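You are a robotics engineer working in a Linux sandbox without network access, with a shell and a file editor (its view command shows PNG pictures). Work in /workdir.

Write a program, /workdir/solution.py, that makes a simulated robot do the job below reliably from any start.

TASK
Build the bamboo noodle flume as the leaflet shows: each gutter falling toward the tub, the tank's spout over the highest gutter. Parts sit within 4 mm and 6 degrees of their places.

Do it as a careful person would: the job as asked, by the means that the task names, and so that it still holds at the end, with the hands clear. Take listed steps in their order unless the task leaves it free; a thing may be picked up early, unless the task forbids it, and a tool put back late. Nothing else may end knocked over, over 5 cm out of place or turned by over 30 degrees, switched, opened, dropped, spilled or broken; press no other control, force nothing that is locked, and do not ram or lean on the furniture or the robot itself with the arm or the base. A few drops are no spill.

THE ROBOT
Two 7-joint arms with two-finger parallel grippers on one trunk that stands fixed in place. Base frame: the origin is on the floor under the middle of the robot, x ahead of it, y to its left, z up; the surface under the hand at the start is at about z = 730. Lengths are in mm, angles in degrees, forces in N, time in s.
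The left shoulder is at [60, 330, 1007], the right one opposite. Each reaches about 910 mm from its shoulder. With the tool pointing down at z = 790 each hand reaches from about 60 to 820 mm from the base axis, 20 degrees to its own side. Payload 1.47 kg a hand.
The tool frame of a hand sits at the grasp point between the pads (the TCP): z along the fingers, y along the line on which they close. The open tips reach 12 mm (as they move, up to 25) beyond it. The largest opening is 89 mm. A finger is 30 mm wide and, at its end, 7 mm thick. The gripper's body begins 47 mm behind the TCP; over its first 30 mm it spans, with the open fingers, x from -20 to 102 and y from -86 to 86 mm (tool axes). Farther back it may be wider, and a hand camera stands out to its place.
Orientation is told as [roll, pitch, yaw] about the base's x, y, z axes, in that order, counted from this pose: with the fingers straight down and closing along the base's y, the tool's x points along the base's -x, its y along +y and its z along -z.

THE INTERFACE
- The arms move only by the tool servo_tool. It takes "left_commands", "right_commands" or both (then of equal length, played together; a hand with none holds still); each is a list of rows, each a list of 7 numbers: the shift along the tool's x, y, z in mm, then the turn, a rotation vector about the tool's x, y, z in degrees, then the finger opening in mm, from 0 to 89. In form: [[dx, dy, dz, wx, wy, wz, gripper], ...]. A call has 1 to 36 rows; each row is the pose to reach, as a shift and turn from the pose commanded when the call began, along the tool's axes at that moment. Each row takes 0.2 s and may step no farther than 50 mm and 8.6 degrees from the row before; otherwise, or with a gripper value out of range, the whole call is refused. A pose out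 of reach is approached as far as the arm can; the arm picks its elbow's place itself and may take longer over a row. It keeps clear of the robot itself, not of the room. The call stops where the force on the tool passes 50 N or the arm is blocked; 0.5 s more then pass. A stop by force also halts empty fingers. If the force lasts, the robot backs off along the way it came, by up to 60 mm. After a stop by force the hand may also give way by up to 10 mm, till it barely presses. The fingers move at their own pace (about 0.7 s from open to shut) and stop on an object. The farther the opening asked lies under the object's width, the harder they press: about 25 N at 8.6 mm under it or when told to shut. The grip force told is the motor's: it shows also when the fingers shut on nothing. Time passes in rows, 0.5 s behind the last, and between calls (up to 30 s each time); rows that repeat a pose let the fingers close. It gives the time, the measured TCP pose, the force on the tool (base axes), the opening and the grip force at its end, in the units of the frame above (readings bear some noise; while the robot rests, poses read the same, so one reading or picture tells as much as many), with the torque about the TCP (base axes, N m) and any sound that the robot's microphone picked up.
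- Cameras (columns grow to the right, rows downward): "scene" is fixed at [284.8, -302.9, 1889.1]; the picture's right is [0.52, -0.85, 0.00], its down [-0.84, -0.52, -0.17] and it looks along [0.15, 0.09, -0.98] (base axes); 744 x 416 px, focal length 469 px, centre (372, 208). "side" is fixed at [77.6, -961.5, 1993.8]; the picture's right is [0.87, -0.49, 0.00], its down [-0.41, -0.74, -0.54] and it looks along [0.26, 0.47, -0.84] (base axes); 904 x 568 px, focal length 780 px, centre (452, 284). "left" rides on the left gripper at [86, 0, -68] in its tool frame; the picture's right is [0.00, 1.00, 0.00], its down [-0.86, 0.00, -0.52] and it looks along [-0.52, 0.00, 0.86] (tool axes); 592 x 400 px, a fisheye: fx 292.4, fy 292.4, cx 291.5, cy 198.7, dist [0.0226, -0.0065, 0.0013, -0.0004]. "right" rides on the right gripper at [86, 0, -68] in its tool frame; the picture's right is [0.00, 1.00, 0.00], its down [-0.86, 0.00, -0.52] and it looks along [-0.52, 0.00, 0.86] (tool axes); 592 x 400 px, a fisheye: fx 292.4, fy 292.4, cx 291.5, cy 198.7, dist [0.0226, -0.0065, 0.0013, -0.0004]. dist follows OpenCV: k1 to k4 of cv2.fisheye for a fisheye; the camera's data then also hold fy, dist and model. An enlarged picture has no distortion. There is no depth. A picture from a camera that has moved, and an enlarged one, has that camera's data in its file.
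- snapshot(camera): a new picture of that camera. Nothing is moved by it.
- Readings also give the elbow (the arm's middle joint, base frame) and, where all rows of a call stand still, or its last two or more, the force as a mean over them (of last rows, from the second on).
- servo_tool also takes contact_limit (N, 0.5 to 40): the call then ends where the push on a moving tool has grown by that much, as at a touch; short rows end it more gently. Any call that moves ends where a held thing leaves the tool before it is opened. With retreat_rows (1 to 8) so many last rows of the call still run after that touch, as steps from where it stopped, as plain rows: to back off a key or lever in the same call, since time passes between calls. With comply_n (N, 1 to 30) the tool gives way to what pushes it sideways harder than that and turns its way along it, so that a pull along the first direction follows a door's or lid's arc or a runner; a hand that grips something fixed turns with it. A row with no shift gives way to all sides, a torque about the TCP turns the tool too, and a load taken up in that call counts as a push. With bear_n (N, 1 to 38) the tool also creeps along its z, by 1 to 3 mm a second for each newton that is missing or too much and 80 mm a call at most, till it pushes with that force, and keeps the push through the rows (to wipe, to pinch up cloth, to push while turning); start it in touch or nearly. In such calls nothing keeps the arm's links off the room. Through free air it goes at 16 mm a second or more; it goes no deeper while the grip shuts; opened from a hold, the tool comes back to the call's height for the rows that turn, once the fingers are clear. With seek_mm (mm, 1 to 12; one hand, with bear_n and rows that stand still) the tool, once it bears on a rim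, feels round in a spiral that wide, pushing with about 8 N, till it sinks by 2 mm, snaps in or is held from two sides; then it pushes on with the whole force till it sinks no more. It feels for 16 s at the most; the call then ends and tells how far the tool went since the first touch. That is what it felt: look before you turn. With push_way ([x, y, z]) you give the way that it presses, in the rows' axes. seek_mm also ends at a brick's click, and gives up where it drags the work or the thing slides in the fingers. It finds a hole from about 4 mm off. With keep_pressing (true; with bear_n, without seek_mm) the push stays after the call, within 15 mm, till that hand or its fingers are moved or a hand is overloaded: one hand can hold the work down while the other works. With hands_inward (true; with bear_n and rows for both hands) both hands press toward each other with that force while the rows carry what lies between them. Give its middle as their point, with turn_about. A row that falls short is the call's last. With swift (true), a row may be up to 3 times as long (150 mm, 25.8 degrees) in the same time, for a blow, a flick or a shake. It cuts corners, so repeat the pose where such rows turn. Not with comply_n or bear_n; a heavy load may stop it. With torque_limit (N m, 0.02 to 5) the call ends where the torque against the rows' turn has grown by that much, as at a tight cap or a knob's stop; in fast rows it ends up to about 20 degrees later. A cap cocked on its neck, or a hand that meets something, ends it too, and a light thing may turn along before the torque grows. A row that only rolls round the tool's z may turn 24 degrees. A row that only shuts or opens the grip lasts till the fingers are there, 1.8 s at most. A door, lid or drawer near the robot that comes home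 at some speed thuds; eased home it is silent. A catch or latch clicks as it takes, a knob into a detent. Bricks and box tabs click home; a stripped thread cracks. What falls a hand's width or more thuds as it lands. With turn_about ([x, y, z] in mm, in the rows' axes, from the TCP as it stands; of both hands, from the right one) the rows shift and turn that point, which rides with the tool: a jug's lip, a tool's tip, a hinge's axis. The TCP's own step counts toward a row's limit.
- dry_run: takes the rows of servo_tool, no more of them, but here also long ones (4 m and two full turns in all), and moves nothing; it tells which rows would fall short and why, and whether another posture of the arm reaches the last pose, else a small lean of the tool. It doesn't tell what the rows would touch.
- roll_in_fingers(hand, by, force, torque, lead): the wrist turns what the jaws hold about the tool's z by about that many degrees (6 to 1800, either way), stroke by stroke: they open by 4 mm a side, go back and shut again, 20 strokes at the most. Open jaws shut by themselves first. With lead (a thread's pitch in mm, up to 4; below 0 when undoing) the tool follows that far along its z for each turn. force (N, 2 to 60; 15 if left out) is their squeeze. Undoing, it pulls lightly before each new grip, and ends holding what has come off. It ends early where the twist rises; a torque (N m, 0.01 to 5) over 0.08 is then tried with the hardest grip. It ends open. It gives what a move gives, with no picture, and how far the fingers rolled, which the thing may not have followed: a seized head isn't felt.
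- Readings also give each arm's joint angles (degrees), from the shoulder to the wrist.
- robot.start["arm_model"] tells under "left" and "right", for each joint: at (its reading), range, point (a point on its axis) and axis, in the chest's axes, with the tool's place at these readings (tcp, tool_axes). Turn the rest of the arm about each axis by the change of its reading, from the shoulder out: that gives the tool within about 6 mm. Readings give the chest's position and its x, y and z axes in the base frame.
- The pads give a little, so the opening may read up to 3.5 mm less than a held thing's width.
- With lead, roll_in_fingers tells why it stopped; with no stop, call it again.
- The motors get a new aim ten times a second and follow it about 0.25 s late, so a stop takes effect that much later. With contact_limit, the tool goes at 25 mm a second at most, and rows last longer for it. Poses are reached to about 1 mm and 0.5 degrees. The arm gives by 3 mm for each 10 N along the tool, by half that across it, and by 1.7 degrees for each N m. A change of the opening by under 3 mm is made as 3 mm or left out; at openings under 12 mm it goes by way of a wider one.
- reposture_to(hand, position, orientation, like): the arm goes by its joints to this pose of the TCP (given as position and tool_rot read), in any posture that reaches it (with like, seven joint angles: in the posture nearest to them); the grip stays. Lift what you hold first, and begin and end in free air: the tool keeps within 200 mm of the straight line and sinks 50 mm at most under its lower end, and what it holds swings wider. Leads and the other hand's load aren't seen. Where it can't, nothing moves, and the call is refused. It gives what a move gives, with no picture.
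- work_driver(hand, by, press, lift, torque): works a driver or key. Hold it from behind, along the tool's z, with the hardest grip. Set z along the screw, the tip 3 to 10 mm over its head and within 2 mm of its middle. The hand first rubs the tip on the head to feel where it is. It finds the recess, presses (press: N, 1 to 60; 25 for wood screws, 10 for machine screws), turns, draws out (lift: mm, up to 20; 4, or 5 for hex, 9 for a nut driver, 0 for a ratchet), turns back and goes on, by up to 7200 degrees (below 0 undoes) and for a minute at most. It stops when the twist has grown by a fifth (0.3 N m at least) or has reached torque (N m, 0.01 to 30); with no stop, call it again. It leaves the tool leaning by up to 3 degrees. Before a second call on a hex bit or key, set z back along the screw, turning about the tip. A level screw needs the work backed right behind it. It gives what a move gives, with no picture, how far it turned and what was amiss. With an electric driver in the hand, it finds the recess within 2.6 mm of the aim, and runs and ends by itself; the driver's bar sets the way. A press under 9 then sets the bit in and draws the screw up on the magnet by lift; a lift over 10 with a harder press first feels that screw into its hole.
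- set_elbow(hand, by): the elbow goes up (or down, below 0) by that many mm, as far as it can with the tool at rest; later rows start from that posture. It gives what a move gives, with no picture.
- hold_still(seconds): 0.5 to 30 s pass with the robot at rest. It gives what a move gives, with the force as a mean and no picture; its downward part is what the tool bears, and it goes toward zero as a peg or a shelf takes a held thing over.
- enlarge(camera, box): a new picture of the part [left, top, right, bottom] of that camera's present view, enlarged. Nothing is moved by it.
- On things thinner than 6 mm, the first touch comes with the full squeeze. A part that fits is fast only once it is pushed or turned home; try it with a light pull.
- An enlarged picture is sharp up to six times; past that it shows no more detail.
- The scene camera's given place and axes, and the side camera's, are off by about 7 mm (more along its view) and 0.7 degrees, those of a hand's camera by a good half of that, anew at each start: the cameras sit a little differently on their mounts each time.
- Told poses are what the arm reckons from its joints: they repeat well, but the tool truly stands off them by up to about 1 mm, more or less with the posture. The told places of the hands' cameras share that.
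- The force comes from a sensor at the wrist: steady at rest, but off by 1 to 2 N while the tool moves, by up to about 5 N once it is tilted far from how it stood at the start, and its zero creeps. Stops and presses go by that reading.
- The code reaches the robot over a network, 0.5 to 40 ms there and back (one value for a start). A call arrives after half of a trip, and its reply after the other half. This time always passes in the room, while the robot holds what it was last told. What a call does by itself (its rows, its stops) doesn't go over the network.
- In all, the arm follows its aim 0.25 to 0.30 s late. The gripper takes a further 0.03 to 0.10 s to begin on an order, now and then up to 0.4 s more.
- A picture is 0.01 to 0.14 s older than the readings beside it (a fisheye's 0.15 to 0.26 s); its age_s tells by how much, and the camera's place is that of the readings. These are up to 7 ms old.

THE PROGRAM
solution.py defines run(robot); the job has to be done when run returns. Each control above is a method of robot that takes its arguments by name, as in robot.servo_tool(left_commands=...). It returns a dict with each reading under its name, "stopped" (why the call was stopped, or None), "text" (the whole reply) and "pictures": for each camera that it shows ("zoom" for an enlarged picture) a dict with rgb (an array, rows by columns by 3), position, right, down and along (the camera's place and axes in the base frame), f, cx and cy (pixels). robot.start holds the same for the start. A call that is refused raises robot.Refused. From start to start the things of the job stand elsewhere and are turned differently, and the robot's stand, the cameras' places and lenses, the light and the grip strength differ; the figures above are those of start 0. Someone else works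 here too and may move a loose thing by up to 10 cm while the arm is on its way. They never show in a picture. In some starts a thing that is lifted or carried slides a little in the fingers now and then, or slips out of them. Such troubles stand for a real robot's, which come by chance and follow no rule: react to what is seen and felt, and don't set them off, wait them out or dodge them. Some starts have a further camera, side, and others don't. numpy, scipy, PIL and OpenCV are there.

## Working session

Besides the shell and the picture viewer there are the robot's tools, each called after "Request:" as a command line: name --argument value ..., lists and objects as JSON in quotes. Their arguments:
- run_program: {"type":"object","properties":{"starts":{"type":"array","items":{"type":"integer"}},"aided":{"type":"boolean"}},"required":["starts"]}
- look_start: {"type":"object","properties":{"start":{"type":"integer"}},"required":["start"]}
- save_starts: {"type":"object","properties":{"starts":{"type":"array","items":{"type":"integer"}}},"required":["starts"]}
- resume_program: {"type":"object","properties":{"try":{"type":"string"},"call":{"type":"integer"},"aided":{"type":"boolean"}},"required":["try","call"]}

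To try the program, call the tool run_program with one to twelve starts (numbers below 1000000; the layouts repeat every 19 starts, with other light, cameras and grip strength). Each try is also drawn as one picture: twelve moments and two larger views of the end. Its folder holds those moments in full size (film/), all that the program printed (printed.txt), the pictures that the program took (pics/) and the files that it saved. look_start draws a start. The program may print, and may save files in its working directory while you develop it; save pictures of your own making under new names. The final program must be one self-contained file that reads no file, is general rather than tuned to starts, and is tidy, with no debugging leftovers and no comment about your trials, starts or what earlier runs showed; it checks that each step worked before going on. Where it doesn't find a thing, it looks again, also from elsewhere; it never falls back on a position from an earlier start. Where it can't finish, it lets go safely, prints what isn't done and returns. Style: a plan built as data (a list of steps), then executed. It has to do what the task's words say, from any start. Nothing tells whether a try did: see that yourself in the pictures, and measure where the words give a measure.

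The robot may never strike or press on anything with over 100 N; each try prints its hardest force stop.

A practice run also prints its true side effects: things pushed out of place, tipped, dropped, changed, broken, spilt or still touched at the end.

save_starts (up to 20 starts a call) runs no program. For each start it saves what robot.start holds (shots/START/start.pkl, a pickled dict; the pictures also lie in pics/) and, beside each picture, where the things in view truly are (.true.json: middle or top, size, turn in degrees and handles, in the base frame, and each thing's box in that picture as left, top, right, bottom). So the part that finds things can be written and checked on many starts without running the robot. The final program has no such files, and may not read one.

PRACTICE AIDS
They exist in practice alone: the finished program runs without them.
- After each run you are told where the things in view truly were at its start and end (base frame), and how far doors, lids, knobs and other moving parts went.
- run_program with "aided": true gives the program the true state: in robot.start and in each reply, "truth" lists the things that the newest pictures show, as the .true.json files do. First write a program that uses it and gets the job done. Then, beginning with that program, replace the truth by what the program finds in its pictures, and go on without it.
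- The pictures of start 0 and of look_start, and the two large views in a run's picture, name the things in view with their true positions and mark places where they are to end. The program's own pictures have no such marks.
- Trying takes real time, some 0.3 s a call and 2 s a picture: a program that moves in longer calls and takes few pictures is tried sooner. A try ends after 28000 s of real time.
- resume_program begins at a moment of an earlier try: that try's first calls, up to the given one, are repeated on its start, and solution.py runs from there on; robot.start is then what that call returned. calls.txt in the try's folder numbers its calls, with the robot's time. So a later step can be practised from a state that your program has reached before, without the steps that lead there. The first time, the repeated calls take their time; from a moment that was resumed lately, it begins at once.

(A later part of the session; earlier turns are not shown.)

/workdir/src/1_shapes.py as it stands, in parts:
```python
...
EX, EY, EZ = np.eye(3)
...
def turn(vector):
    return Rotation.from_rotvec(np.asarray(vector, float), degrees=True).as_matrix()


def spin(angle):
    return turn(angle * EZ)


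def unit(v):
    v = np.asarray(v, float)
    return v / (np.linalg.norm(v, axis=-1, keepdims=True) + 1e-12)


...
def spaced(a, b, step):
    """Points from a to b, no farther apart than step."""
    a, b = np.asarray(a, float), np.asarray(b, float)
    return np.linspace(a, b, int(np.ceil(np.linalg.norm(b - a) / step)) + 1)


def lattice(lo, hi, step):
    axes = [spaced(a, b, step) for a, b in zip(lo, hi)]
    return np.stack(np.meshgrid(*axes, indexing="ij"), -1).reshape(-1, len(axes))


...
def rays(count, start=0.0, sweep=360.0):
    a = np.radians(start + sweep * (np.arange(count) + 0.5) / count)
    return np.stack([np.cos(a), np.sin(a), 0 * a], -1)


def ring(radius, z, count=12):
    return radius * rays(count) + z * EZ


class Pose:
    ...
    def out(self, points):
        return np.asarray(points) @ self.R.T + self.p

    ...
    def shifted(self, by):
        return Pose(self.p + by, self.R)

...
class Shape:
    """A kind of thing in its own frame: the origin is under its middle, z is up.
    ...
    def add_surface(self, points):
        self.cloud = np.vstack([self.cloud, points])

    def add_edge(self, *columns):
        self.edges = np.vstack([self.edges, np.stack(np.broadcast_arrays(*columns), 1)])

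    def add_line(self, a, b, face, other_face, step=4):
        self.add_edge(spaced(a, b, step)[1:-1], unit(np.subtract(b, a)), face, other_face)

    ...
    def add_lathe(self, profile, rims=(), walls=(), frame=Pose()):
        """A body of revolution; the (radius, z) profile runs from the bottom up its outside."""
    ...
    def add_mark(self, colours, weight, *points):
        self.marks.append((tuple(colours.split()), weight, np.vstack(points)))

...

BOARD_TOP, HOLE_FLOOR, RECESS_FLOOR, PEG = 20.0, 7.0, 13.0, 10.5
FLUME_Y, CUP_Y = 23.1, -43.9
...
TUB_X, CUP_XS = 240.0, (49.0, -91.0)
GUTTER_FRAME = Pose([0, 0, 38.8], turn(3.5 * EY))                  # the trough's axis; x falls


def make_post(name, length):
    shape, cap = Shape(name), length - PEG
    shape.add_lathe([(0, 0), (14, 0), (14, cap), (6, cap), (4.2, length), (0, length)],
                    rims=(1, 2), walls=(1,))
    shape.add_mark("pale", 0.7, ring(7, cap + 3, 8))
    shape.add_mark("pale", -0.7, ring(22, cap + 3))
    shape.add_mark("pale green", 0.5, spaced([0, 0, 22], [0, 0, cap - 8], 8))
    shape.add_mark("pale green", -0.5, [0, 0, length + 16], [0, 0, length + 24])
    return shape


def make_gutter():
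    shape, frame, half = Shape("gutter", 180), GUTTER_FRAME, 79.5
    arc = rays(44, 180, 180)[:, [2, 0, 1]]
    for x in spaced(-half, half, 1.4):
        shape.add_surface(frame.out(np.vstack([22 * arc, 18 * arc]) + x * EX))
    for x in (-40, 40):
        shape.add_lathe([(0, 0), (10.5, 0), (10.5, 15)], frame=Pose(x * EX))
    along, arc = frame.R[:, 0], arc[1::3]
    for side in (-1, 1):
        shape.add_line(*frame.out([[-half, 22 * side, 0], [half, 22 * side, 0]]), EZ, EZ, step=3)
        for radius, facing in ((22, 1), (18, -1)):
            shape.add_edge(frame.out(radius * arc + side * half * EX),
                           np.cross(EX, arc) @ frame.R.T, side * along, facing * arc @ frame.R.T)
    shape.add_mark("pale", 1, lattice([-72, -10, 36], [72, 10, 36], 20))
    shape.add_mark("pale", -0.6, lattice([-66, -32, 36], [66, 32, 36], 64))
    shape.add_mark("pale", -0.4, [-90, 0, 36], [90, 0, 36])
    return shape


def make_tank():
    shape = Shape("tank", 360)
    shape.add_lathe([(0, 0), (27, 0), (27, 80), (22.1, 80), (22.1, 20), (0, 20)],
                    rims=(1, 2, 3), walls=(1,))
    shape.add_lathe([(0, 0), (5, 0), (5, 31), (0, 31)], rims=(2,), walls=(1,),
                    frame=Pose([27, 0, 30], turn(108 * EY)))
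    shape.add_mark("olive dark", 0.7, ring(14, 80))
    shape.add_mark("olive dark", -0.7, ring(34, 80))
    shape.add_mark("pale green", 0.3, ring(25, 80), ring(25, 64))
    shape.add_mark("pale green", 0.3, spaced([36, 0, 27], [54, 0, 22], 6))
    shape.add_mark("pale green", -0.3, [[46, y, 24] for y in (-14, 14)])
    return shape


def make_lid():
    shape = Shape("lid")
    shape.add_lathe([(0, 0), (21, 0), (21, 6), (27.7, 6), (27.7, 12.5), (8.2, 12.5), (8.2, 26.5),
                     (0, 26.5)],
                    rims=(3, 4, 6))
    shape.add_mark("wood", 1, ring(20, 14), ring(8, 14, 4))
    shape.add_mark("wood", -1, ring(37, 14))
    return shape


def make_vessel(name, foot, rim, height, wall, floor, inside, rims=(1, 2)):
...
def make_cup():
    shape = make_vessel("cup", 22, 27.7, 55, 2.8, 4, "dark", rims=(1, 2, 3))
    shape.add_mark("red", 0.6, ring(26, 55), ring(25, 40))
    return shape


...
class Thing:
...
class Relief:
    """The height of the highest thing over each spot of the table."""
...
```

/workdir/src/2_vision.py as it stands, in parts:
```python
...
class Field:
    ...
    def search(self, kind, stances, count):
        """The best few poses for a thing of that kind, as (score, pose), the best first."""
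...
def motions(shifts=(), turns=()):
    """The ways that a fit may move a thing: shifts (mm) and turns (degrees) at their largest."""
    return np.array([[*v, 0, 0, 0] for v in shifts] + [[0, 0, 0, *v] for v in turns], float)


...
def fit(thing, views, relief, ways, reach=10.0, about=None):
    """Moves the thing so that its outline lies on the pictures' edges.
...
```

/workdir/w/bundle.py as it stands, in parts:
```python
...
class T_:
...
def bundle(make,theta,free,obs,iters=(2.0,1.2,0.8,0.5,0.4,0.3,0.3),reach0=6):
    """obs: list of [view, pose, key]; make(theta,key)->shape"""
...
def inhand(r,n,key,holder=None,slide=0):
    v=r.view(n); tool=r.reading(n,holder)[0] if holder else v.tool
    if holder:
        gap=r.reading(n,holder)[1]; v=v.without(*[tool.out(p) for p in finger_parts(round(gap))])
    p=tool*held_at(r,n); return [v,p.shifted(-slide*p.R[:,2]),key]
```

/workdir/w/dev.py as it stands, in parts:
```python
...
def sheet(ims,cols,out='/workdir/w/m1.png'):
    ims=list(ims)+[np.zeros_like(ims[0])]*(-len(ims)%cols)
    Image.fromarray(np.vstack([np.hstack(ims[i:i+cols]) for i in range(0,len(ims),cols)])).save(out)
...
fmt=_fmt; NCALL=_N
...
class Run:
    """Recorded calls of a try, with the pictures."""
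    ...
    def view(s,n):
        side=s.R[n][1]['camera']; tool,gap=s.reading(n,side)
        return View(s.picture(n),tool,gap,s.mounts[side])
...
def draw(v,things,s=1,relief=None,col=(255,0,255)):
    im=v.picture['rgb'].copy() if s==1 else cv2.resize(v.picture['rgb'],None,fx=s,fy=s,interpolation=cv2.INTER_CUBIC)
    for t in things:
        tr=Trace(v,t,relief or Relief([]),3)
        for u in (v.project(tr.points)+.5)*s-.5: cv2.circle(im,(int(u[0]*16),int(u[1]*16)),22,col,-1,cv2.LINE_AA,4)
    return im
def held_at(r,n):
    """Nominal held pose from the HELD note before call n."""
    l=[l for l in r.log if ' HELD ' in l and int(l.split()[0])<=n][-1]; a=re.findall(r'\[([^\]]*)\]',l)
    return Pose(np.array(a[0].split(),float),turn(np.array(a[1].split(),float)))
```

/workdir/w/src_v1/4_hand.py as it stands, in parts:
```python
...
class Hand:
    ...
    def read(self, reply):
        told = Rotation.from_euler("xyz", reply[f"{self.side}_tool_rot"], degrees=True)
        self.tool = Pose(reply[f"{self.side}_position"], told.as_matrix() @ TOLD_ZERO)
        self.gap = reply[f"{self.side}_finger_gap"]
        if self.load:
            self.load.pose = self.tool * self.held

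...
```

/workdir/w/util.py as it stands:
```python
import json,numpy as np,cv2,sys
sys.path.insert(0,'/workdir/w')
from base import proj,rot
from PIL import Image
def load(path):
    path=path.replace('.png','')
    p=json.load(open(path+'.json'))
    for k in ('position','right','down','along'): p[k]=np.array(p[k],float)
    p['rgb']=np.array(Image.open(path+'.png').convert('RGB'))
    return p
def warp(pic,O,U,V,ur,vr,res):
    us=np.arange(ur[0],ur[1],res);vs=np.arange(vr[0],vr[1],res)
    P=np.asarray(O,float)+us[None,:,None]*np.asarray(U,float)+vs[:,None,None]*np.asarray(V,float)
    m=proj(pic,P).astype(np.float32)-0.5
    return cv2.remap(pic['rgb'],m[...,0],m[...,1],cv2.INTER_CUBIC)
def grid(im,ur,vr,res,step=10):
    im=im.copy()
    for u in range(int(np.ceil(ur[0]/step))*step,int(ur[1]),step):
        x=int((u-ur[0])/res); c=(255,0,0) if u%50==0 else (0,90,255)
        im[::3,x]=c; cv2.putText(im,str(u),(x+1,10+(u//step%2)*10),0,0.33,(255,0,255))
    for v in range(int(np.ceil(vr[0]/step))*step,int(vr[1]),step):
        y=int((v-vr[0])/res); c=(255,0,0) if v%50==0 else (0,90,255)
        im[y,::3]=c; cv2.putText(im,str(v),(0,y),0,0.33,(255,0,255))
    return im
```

View /workdir/w/m1.png

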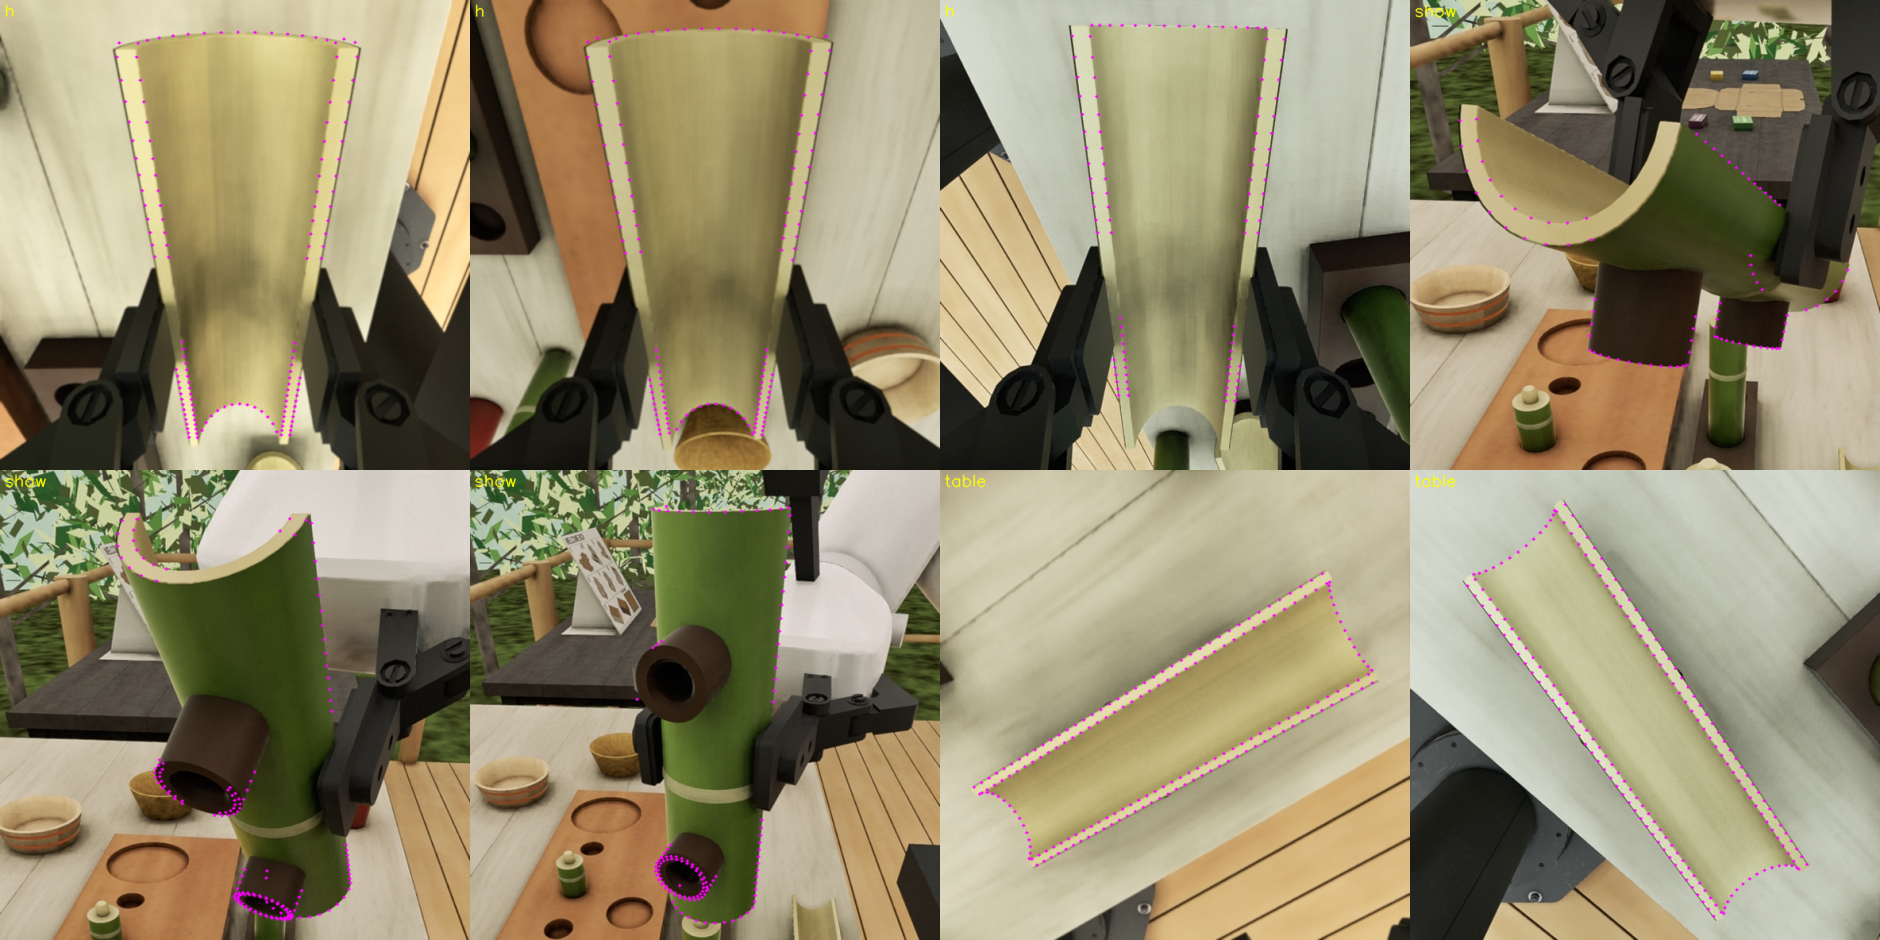

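```bash
cd /workdir && cat > w/b_gut.py <<'E'
exec(open('/workdir/w/bundle.py').read())
def mk(t,key):
    s=Shape('g',180); frame=Pose([t['x0'],0,t['z0']],turn(t['slope']*EY)); half=t['half']
    a=np.radians(np.linspace(180,360,31)); full=np.stack([0*a,np.cos(a),np.sin(a)],1); arc=full[1::2]
    s.add_surface(frame.out(np.vstack([22*arc+half*EX,22*arc-half*EX])))
    for x in (-40,40): s.add_lathe([(0,0),(t['ri'],0),(t['rs'],0),(t['rs'],14),(t['rs'],15)],rims=(1,2),walls=(2,),frame=Pose(x*EX)) if key=='show' else None
    along=frame.R[:,0]
    for side,d in ((-1,full[0]),(1,full[-1])):
        for rad,facing in ((t['R'],1),(t['r'],-1)):
            s.add_edge(frame.out(np.linspace(-half+2,half-2,40)[:,None]*EX+rad*d),along,EZ,facing*d@frame.R.T if facing>0 else EZ)
            s.add_edge(frame.out(rad*arc+side*half*EX),np.cross(EX,arc)@frame.R.T,side*along,facing*arc@frame.R.T)
        for end in (-1,1): s.add_edge(frame.out(np.array([19,19.7,20.4])[:,None]*d+end*half*EX),EY,EZ,end*along)
    return s
th=dict(R=21.7,r=18,half=80,slope=4,x0=0,z0=38.4,rs=11.5,ri=6.8)
a=Run('011_start0'); b=Run('011_start2')
def onT(r,n):
    l=[l for l in r.log if ' confirm <gutter' in l and int(l.split()[0])<=n][-1]; m=re.search(r'\[([^\]]*)\] y([-\d.]+)',l)
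    return [r.view(n),Pose(np.array(m[1].split(),float),spin(float(m[2]))),'table']
obs=[inhand(a,233,'h'),inhand(a,265,'h'),inhand(b,325,'h'),inhand(a,243,'show','right'),inhand(a,249,'show','right'),inhand(a,255,'show','right'),onT(a,220),onT(b,314)]
rng=np.random.default_rng(0)
for o in obs[3:6]:
    best=(0,None)
    for k in range(40):
        t=T_(mk(th,o[2]),o[1].shifted(rng.normal(0,3,3))); q=fit(t,[o[0]],Relief([]),motions(3*np.eye(3),2*np.eye(3)),5)
        if q>best[0]: best=(q,t.pose)
    print(best[0],best[1].p-o[1].p); o[1]=best[1]
th=bundle(mk,th,list(th),obs,iters=(1,1,0.8,0.5,0.4,0.3,0.3),reach0=3)
for o in obs[-2:]: print(o[1].p,Rotation.from_matrix(o[1].R).as_euler('ZYX',degrees=True))
E
cat > w/b_rest.py <<'E'
exec(open('/workdir/w/bundle.py').read())
a=Run('011_start0'); b=Run('011_start2')
def onT(r,n,kind):
    l=[l for l in r.log if f' confirm <{kind} [' in l and int(l.split()[0])<=n][-1]; m=re.search(r'\[([^\]]*)\] y([-\d.]+)',l)
    return [r.view(n),Pose(np.array(m[1].split(),float),spin(float(m[2]))),'table']
rng=np.random.default_rng(0)
def pre(mk,th,obs):
  for o in obs:
    best=(0,None)
    for k in range(25):
        s=mk(th,o[2]); t=T_(s,o[1].shifted(rng.normal(0,2.5,3)*(k>0))); q=fit(t,[o[0]],Relief([]),motions(3*np.eye(3),4*np.eye(3) if s.period else 4*o[1].R.T[:2]),5)
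        if q>best[0]: best=(q,t.pose)
    o[1]=best[1]
def tank(t,key):
    s=Shape('t',360)
    s.add_lathe([(0,0),(27,0),(27,t['n1']),(27,t['n2']),(27,t['H']),(t['ri'],t['H']),(t['ri'],20),(0,20)],rims=(1,2,3,4,5),walls=(1,3))
    s.add_lathe([(0,0),(t['rs'],0),(t['rs'],t['L']),(0,t['L'])],rims=(2,),walls=(1,),frame=Pose([27,0,t['zs']],turn((90+t['dip'])*EY))); return s
th=dict(H=80,ri=22.1,n1=12,n2=15,rs=5,L=31,zs=30,dip=18)
o1=[inhand(a,343,'h',slide=17),inhand(a,372,'h',slide=17),inhand(b,575,'h'),inhand(a,351,'s','left',17),inhand(a,357,'s','left',17),inhand(a,363,'s','left',17),onT(a,329,'tank'),onT(b,561,'tank')]
pre(tank,th,o1); th=bundle(tank,th,list(th),o1,reach0=0); I=[draw(v,[T_(tank(th,k),p)]) for v,p,k in o1[:6:1]]
for o in o1[-2:]: print(o[1].p,Rotation.from_matrix(o[1].R).as_euler('ZYX',degrees=True))
def lid(t,key):
    s=Shape('l'); s.add_lathe([(0,0),(t['rp0'],0),(t['rp'],t['hp']),(28,t['hp']),(28,t['h1']),(t['r2'],t['h2']),(t['rk'],t['h2']),(t['rk'],t['hk']),(t['rk2'],t['H']),(0,t['H'])],rims=(1,3,4,7),walls=(6,)); return s
th=dict(rp0=19.5,rp=21,hp=6,h1=11,r2=26,h2=13,rk=8.3,hk=25,rk2=6.5,H=27)
o2=[inhand(a,489,'h'),inhand(a,520,'h'),inhand(b,688,'h'),inhand(a,499,'s','right'),inhand(a,505,'s','right'),inhand(a,511,'s','right'),onT(a,475,'lid'),onT(b,678,'lid')]
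pre(lid,th,o2); th=bundle(lid,th,['rp0','hp','h1','rk','hk'],o2,reach0=0); I+=[draw(v,[T_(lid(th,k),p)]) for v,p,k in [o2[i] for i in (0,3,4,6)]]
def cup(t,key):
    s=Shape('c'); s.add_lathe([(0,0),(t['rf'],0),(t['R'],55),(t['ri'],55),(19,4),(0,4)],rims=(1,2,3),walls=(1,)); return s
th=dict(rf=22,R=27.7,ri=25)
o3=[inhand(a,551,'h'),inhand(b,808,'h'),inhand(a,561,'s','right'),inhand(a,573,'s','right'),onT(a,540,'cup'),onT(b,798,'cup')]
pre(cup,th,o3); th=bundle(cup,th,list(th),o3,reach0=0); I+=[draw(v,[T_(cup(th,k),p)]) for v,p,k in o3[1:3]]
sheet([cv2.resize(i,(450,450),interpolation=cv2.INTER_AREA) for i in I],4)
E
(OMP_NUM_THREADS=1 python3 w/b_gut.py > /tmp/g.txt 2>&1 &) ; OMP_NUM_THREADS=1 python3 w/b_rest.py; sleep 3; cat /tmp/g.txt
```

```text
H=80.38±0.13 ri=22.41±0.02 n1=12.00±1.41 n2=16.69±0.07 rs=5.02±0.02 L=29.79±0.04 zs=30.37±0.10 dip=9.57±0.20
[0.83, 0.84, 0.93, 0.51, 0.85, 0.72, 1.0, 1.0]
[599.6  168.71 730.03] [34.96 -0.17  0.06]
[853.8  175.06 730.15] [-70.32  -0.21  -0.02]
rp0=19.49±0.04 hp=7.01±0.04 h1=11.54±0.07 rk=8.67±0.02 hk=25.00±1.41
[0.73, 0.53, 0.87, 0.83, 0.88, 0.89, 0.95, 0.92]
rf=22.24±0.05 R=27.61±0.07 ri=24.57±0.06
[0.91, 0.97, 0.95, 0.94, 1.0, 1.0]
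0.9377506738627905 [-1.65 -0.86  0.53]
0.8825299807661878 [-2.08 -0.38  0.02]
0.9329306763544869 [-2.39 -0.88  0.06]
R=21.66±0.03 r=18.03±0.03 half=80.07±0.11 slope=3.96±0.05 x0=0.45±0.12 z0=38.00±0.10 rs=11.88±0.03 ri=8.06±0.04
[0.87, 0.88, 0.93, 0.97, 0.93, 0.94, 1.0, 1.0]
[ 321.53 -499.19  730.33] [88.63  0.11 -0.46]
[416.4   25.1  729.89] [80.33 -0.01 -0.51]
```

View /workdir/w/m1.png

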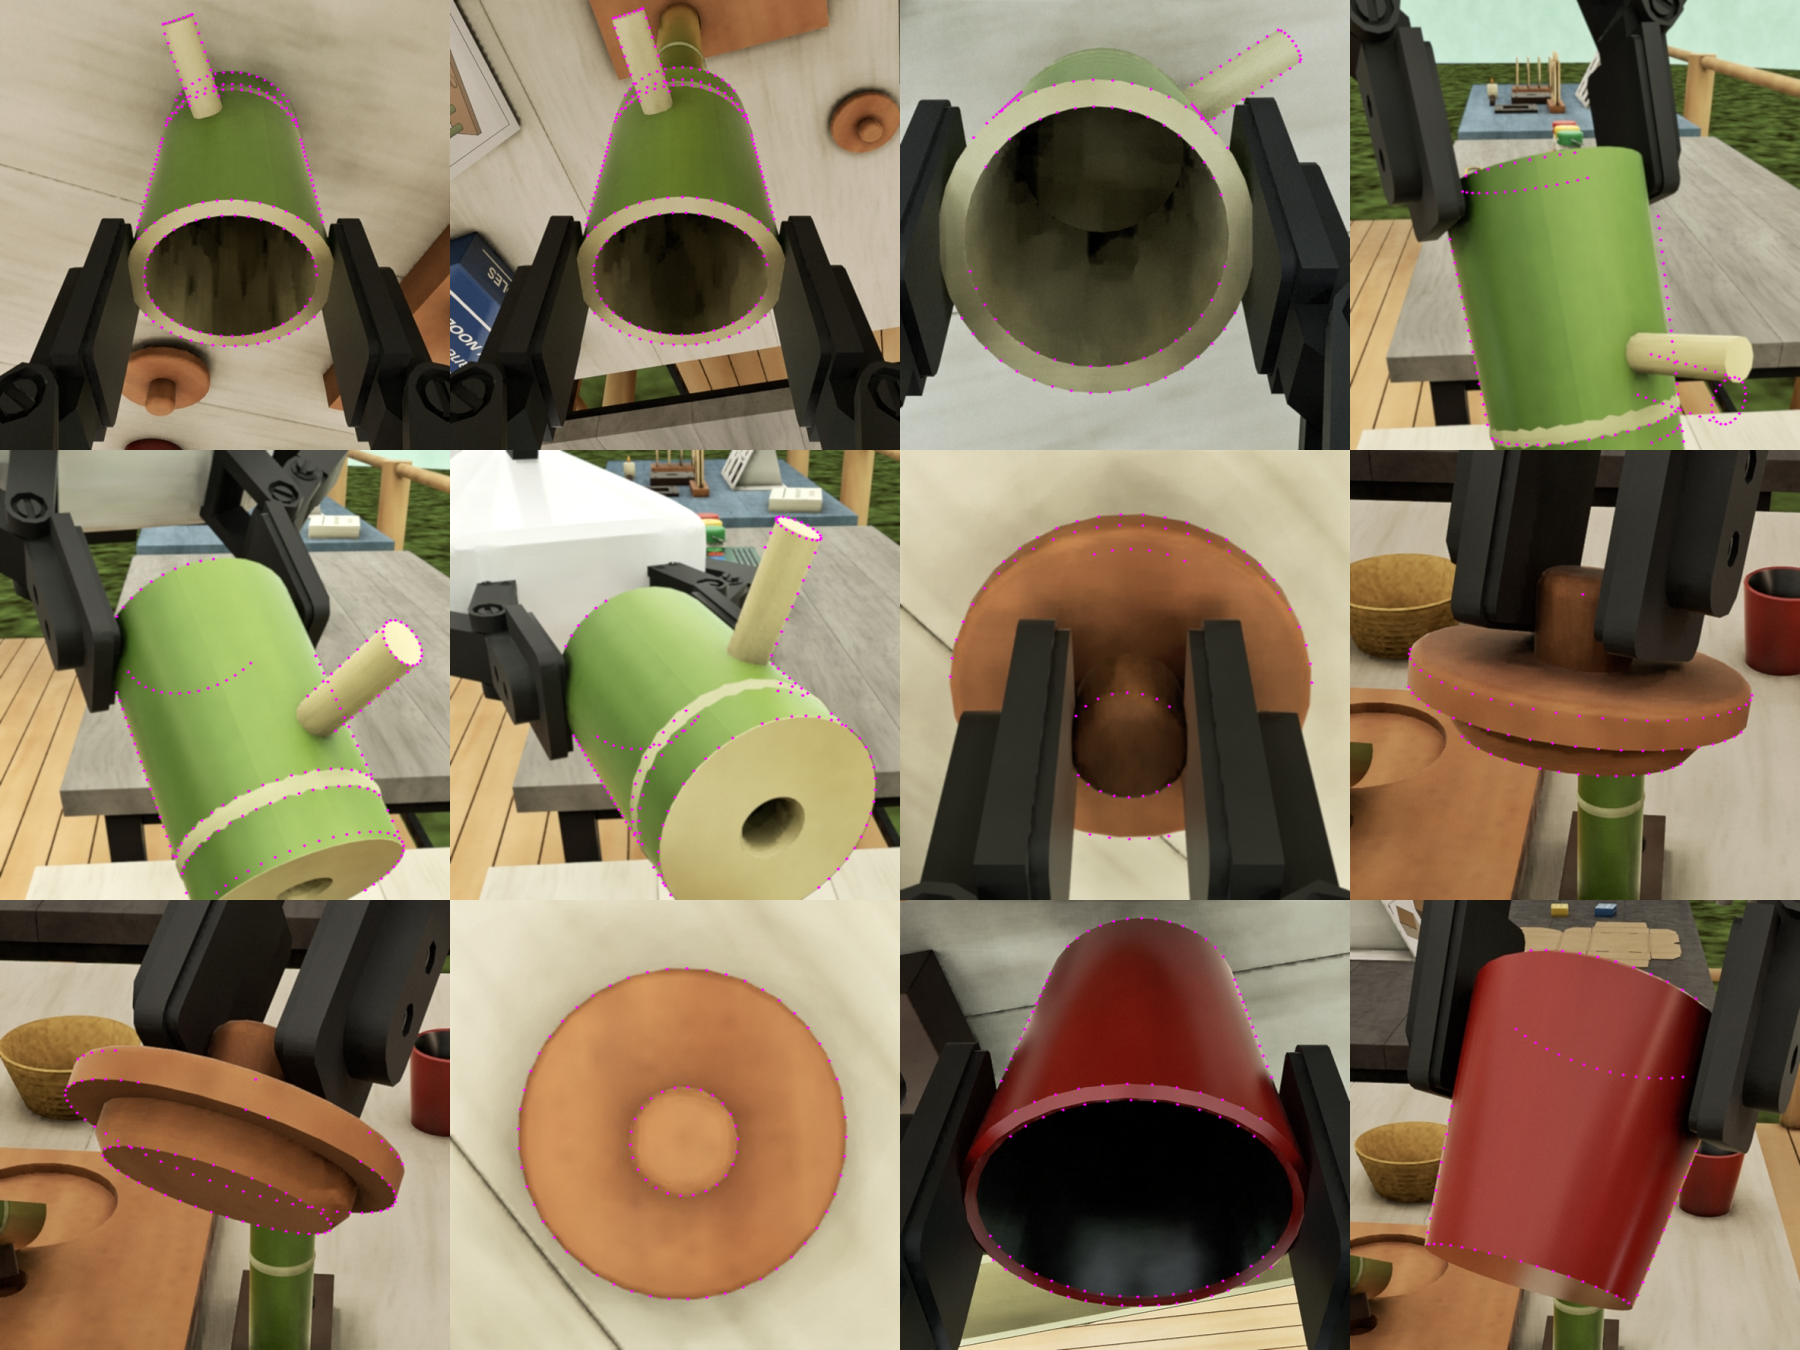

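```bash
cd /workdir && python3 - <<'E'
s=open('/workdir/src/1_shapes.py').read()
s=s.replace('BOARD_TOP, HOLE_FLOOR, RECESS_FLOOR, PEG = 20.0, 7.0, 13.0, 10.5','BOARD_TOP, HOLE_FLOOR, RECESS_FLOOR, PEG = 20.0, 7.0, 13.0, 11.0')
s=s.replace('GUTTER_FRAME = Pose([0, 0, 38.8], turn(3.5 * EY))  ','GUTTER_FRAME = Pose([0, 0, 38.1], turn(4.0 * EY))  ')
old=s[s.index('def make_post('):s.index('    shape.add_mark("pale", 0.7, ring(7')]
s=s.replace(old,'''def make_post(name, length):
    shape, cap, node = Shape(name), length - PEG, 0.62 * (length - 3)
    shape.add_lathe([(0, 0), (12, 0), (14, 3), (14, node - 2.5), (14, node + 2.5), (14, cap), (6, cap),
                     (6, length - 3), (4, length), (0, length)], rims=(2, 3, 4, 5, 8), walls=(2, 4, 6))
''')
old=s[s.index('def make_gutter('):s.index('    shape.add_mark("pale", 1, lattice([-72')]
s=s.replace(old,'''def make_gutter():
    shape, frame, half = Shape("gutter", 180), GUTTER_FRAME, 80.0
    arc = rays(44, 180, 180)[:, [2, 0, 1]]
    for x in spaced(-half, half, 1.4):
        shape.add_surface(frame.out(np.vstack([22 * arc, 18 * arc]) + x * EX))
    for x in (-40, 40):
        shape.add_lathe([(0, 0), (12, 0), (12, 15)], frame=Pose(x * EX))
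    along, arc = frame.R[:, 0], arc[1::3]
    for side, (radius, facing) in itertools.product((-1, 1), ((21.7, 1), (18, -1))):
        shape.add_line(*frame.out([[x, radius * side, 0] for x in (-half, half)]), EZ, EZ)
        shape.add_edge(frame.out(radius * arc + side * half * EX), np.cross(EX, arc) @ frame.R.T,
                       side * along, facing * arc @ frame.R.T)
        shape.add_line(*frame.out([[facing * half, y * side, 0] for y in (18, 22)]), EZ, EZ, 0.8)
''')
old=s[s.index('    shape.add_lathe([(0, 0), (27, 0), (27, 80)'):s.index('    shape.add_mark("olive dark", 0.7')]
s=s.replace(old,'''    shape.add_lathe([(0, 0), (27, 0), (27, 80), (22.4, 80), (22.4, 20), (0, 20)],
                    rims=(1, 2, 3), walls=(1,))
    shape.add_lathe([(0, 0), (5, 0), (5, 29.8), (0, 29.8)], rims=(2,), walls=(1,),
                    frame=Pose([27, 0, 30.3], turn(100 * EY)))
''')
s=s.replace('spaced([36, 0, 27], [54, 0, 22], 6)','spaced([36, 0, 29], [54, 0, 26], 6)').replace('[[46, y, 24] for y in (-14, 14)]','[[46, y, 27] for y in (-14, 14)]')
old=s[s.index('    shape.add_lathe([(0, 0), (21, 0), (21, 6)'):s.index('    shape.add_mark("wood", 1, ring(20')]
s=s.replace(old,'''    shape.add_lathe([(0, 0), (19.5, 0), (21, 7), (28, 7), (28, 11.5), (26, 13), (8.7, 13), (8.7, 25),
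                     (6.5, 27), (0, 27)], rims=(3, 4, 7))
''')
s=s.replace('make_vessel("cup", 22, 27.7, 55, 2.8, 4','make_vessel("cup", 22.2, 27.6, 55, 3, 4')
open('/workdir/src/1_shapes.py','w').write(s)
E
cat > w/t7.py <<'E'
exec(open('/workdir/w/dev.py').read())
def est(kind,view,held):
    tool=view.tool; x,y,z=tool.R.T; base=tool*held; res=[]
    about0=tool.out(10*EZ)
    for slide in (0,5,10,15,20,25):
        t=Thing(kind,base.shifted(-slide*EZ)); sw=min(8.0,np.degrees(5/max(t.shape.height,t.shape.radius)))
        turns=[sw*y,(5 if kind=='gutter' else 0.7)*x]+([2*z] if t.shape.period else [])
        q=fit(t,[view],Relief([]),motions([3*x,1.5*y,3*z],turns),6,about0); res.append((q,slide,t.pose))
    res.sort(key=lambda r:-r[0]); q,s,p=res[0]
    foot=lambda P:P.out(np.zeros(3))
    others=[r[0] for r in res if np.linalg.norm(foot(r[2])-foot(p))>1.5]
    d=(foot(p)-foot(base))@base.R; hx=unit(x*[1,1,0]); hy=np.cross(EZ,hx); dw=foot(p)-foot(base)
    return f'q {q:.2f} (next {max(others+[0]):.2f}) from {s} foot '+fmt(np.array([dw@hx,dw@hy,dw[2]]))+' rot '+fmt(Rotation.from_matrix(tool.R.T@p.R@base.R.T@tool.R).as_rotvec(degrees=True))
for name,L in (('011_start2',[(88,'short post'),(94,0),(171,0),(286,0),(292,0),(325,'gutter'),(332,0),(453,'tank post'),(459,0),(538,0),(575,'tank'),(580,0),(655,0),(688,'lid'),(694,0),(772,0),(808,'cup'),(814,0),(895,0)]),
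   ('011_start0',[(92,'short post'),(125,0),(233,'gutter'),(265,0),(300,'tank post'),(306,0),(343,'tank'),(372,0),(489,'lid'),(520,0),(551,'cup'),(582,0)])):
    r=Run(name)
    for n,k in L:
        kind=k or kind; t0=time.time(); print(name[4:],n,kind,est(kind,r.view(n),held_at(r,n)),f'{time.time()-t0:.1f}s')
E
OMP_NUM_THREADS=1 python3 w/t7.py
```

```text
start2 88 short post q 0.87 (next 0.50) from 5 foot [-0.3 -0.3 0.4] rot [-0.1 0.1 -0.0] 0.1s
start2 94 short post q 0.90 (next 0.58) from 0 foot [-0.1 -0.7 0.2] rot [-0.0 0.1 0.0] 0.1s
start2 171 short post q 0.89 (next 0.56) from 5 foot [-0.1 -1.0 0.5] rot [-0.1 -0.5 -0.0] 0.1s
start2 286 short post q 0.90 (next 0.48) from 0 foot [-0.5 0.1 0.3] rot [-0.2 0.1 -0.0] 0.1s
start2 292 short post q 0.95 (next 0.55) from 5 foot [0.2 -0.7 0.2] rot [0.0 0.1 0.0] 0.1s
start2 325 gutter q 0.99 (next 0.78) from 0 foot [-0.5 0.2 -0.0] rot [1.3 -0.4 0.7] 0.1s
start2 332 gutter q 0.99 (next 0.74) from 0 foot [1.0 -0.4 0.0] rot [-0.5 -0.1 0.4] 0.1s
start2 453 tank post q 0.97 (next 0.72) from 0 foot [-0.1 0.7 0.3] rot [-0.4 -0.0 -0.0] 0.1s
start2 459 tank post q 0.97 (next 0.74) from 5 foot [0.3 0.6 0.6] rot [-0.3 -0.0 -0.0] 0.1s
start2 538 tank post q 0.96 (next 0.73) from 0 foot [-3.2 -0.4 2.4] rot [-0.9 -1.7 -0.0] 0.1s
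start2 575 tank q 0.97 (next 0.69) from 5 foot [0.6 0.4 0.6] rot [0.3 -0.1 -0.5] 0.1s
start2 580 tank q 0.96 (next 0.72) from 5 foot [0.4 0.8 1.1] rot [0.3 0.0 -0.3] 0.1s
start2 655 tank q 0.95 (next 0.67) from 0 foot [0.9 1.2 1.4] rot [0.6 0.7 -0.3] 0.1s
start2 688 lid q 0.93 (next 0.55) from 10 foot [-0.7 -0.8 0.3] rot [-0.6 -0.7 0.0] 0.1s
start2 694 lid q 0.80 (next 0.68) from 0 foot [-1.3 0.6 0.3] rot [-0.1 -0.9 0.0] 0.1s
start2 772 lid q 0.84 (next 0.75) from 0 foot [-1.3 0.8 1.1] rot [0.3 -0.5 -0.0] 0.1s
start2 808 cup q 1.00 (next 0.53) from 0 foot [0.2 -0.7 1.0] rot [-0.2 -0.4 0.0] 0.1s
start2 814 cup q 1.00 (next 0.46) from 0 foot [0.1 -0.5 0.8] rot [-0.2 -0.4 0.0] 0.1s
start2 895 cup q 0.52 (next 0.29) from 0 foot [-4.5 -0.7 2.1] rot [0.3 -1.1 -0.0] 0.1s
start0 92 short post q 0.94 (next 0.60) from 0 foot [0.1 -0.5 0.7] rot [-0.1 0.2 0.0] 0.1s
start0 125 short post q 0.94 (next 0.56) from 5 foot [-2.2 0.1 -2.7] rot [-0.0 -0.6 -0.0] 0.1s
start0 233 gutter q 0.99 (next 0.76) from 0 foot [-0.8 -1.0 0.4] rot [-1.8 -0.2 -0.5] 0.1s
start0 265 gutter q 0.98 (next 0.75) from 0 foot [0.0 4.8 1.8] rot [8.4 -0.4 -0.9] 0.1s
start0 300 tank post q 0.91 (next 0.68) from 0 foot [-0.1 -0.1 0.4] rot [0.3 0.0 0.0] 0.1s
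start0 306 tank post q 0.96 (next 0.72) from 0 foot [-0.5 0.3 0.5] rot [0.3 0.0 0.0] 0.2s
start0 343 tank q 0.97 (next 0.78) from 20 foot [-0.1 -0.7 -20.2] rot [-0.0 -0.1 -1.9] 0.2s
start0 372 tank q 0.98 (next 0.62) from 25 foot [1.1 -0.4 -19.4] rot [0.2 -0.1 -1.6] 0.2s
start0 489 lid q 0.94 (next 0.57) from 5 foot [-1.0 -0.7 0.1] rot [-0.6 -0.4 0.0] 0.1s
start0 520 lid q 0.76 (next 0.68) from 0 foot [-0.8 -0.6 -0.1] rot [-0.8 -0.7 0.0] 0.1s
start0 551 cup q 0.99 (next 0.44) from 0 foot [-0.1 -0.7 1.3] rot [0.1 -0.4 0.0] 0.1s
start0 582 cup q 0.98 (next 0.42) from 0 foot [0.3 0.2 1.3] rot [0.4 -0.4 0.0] 0.1s
```

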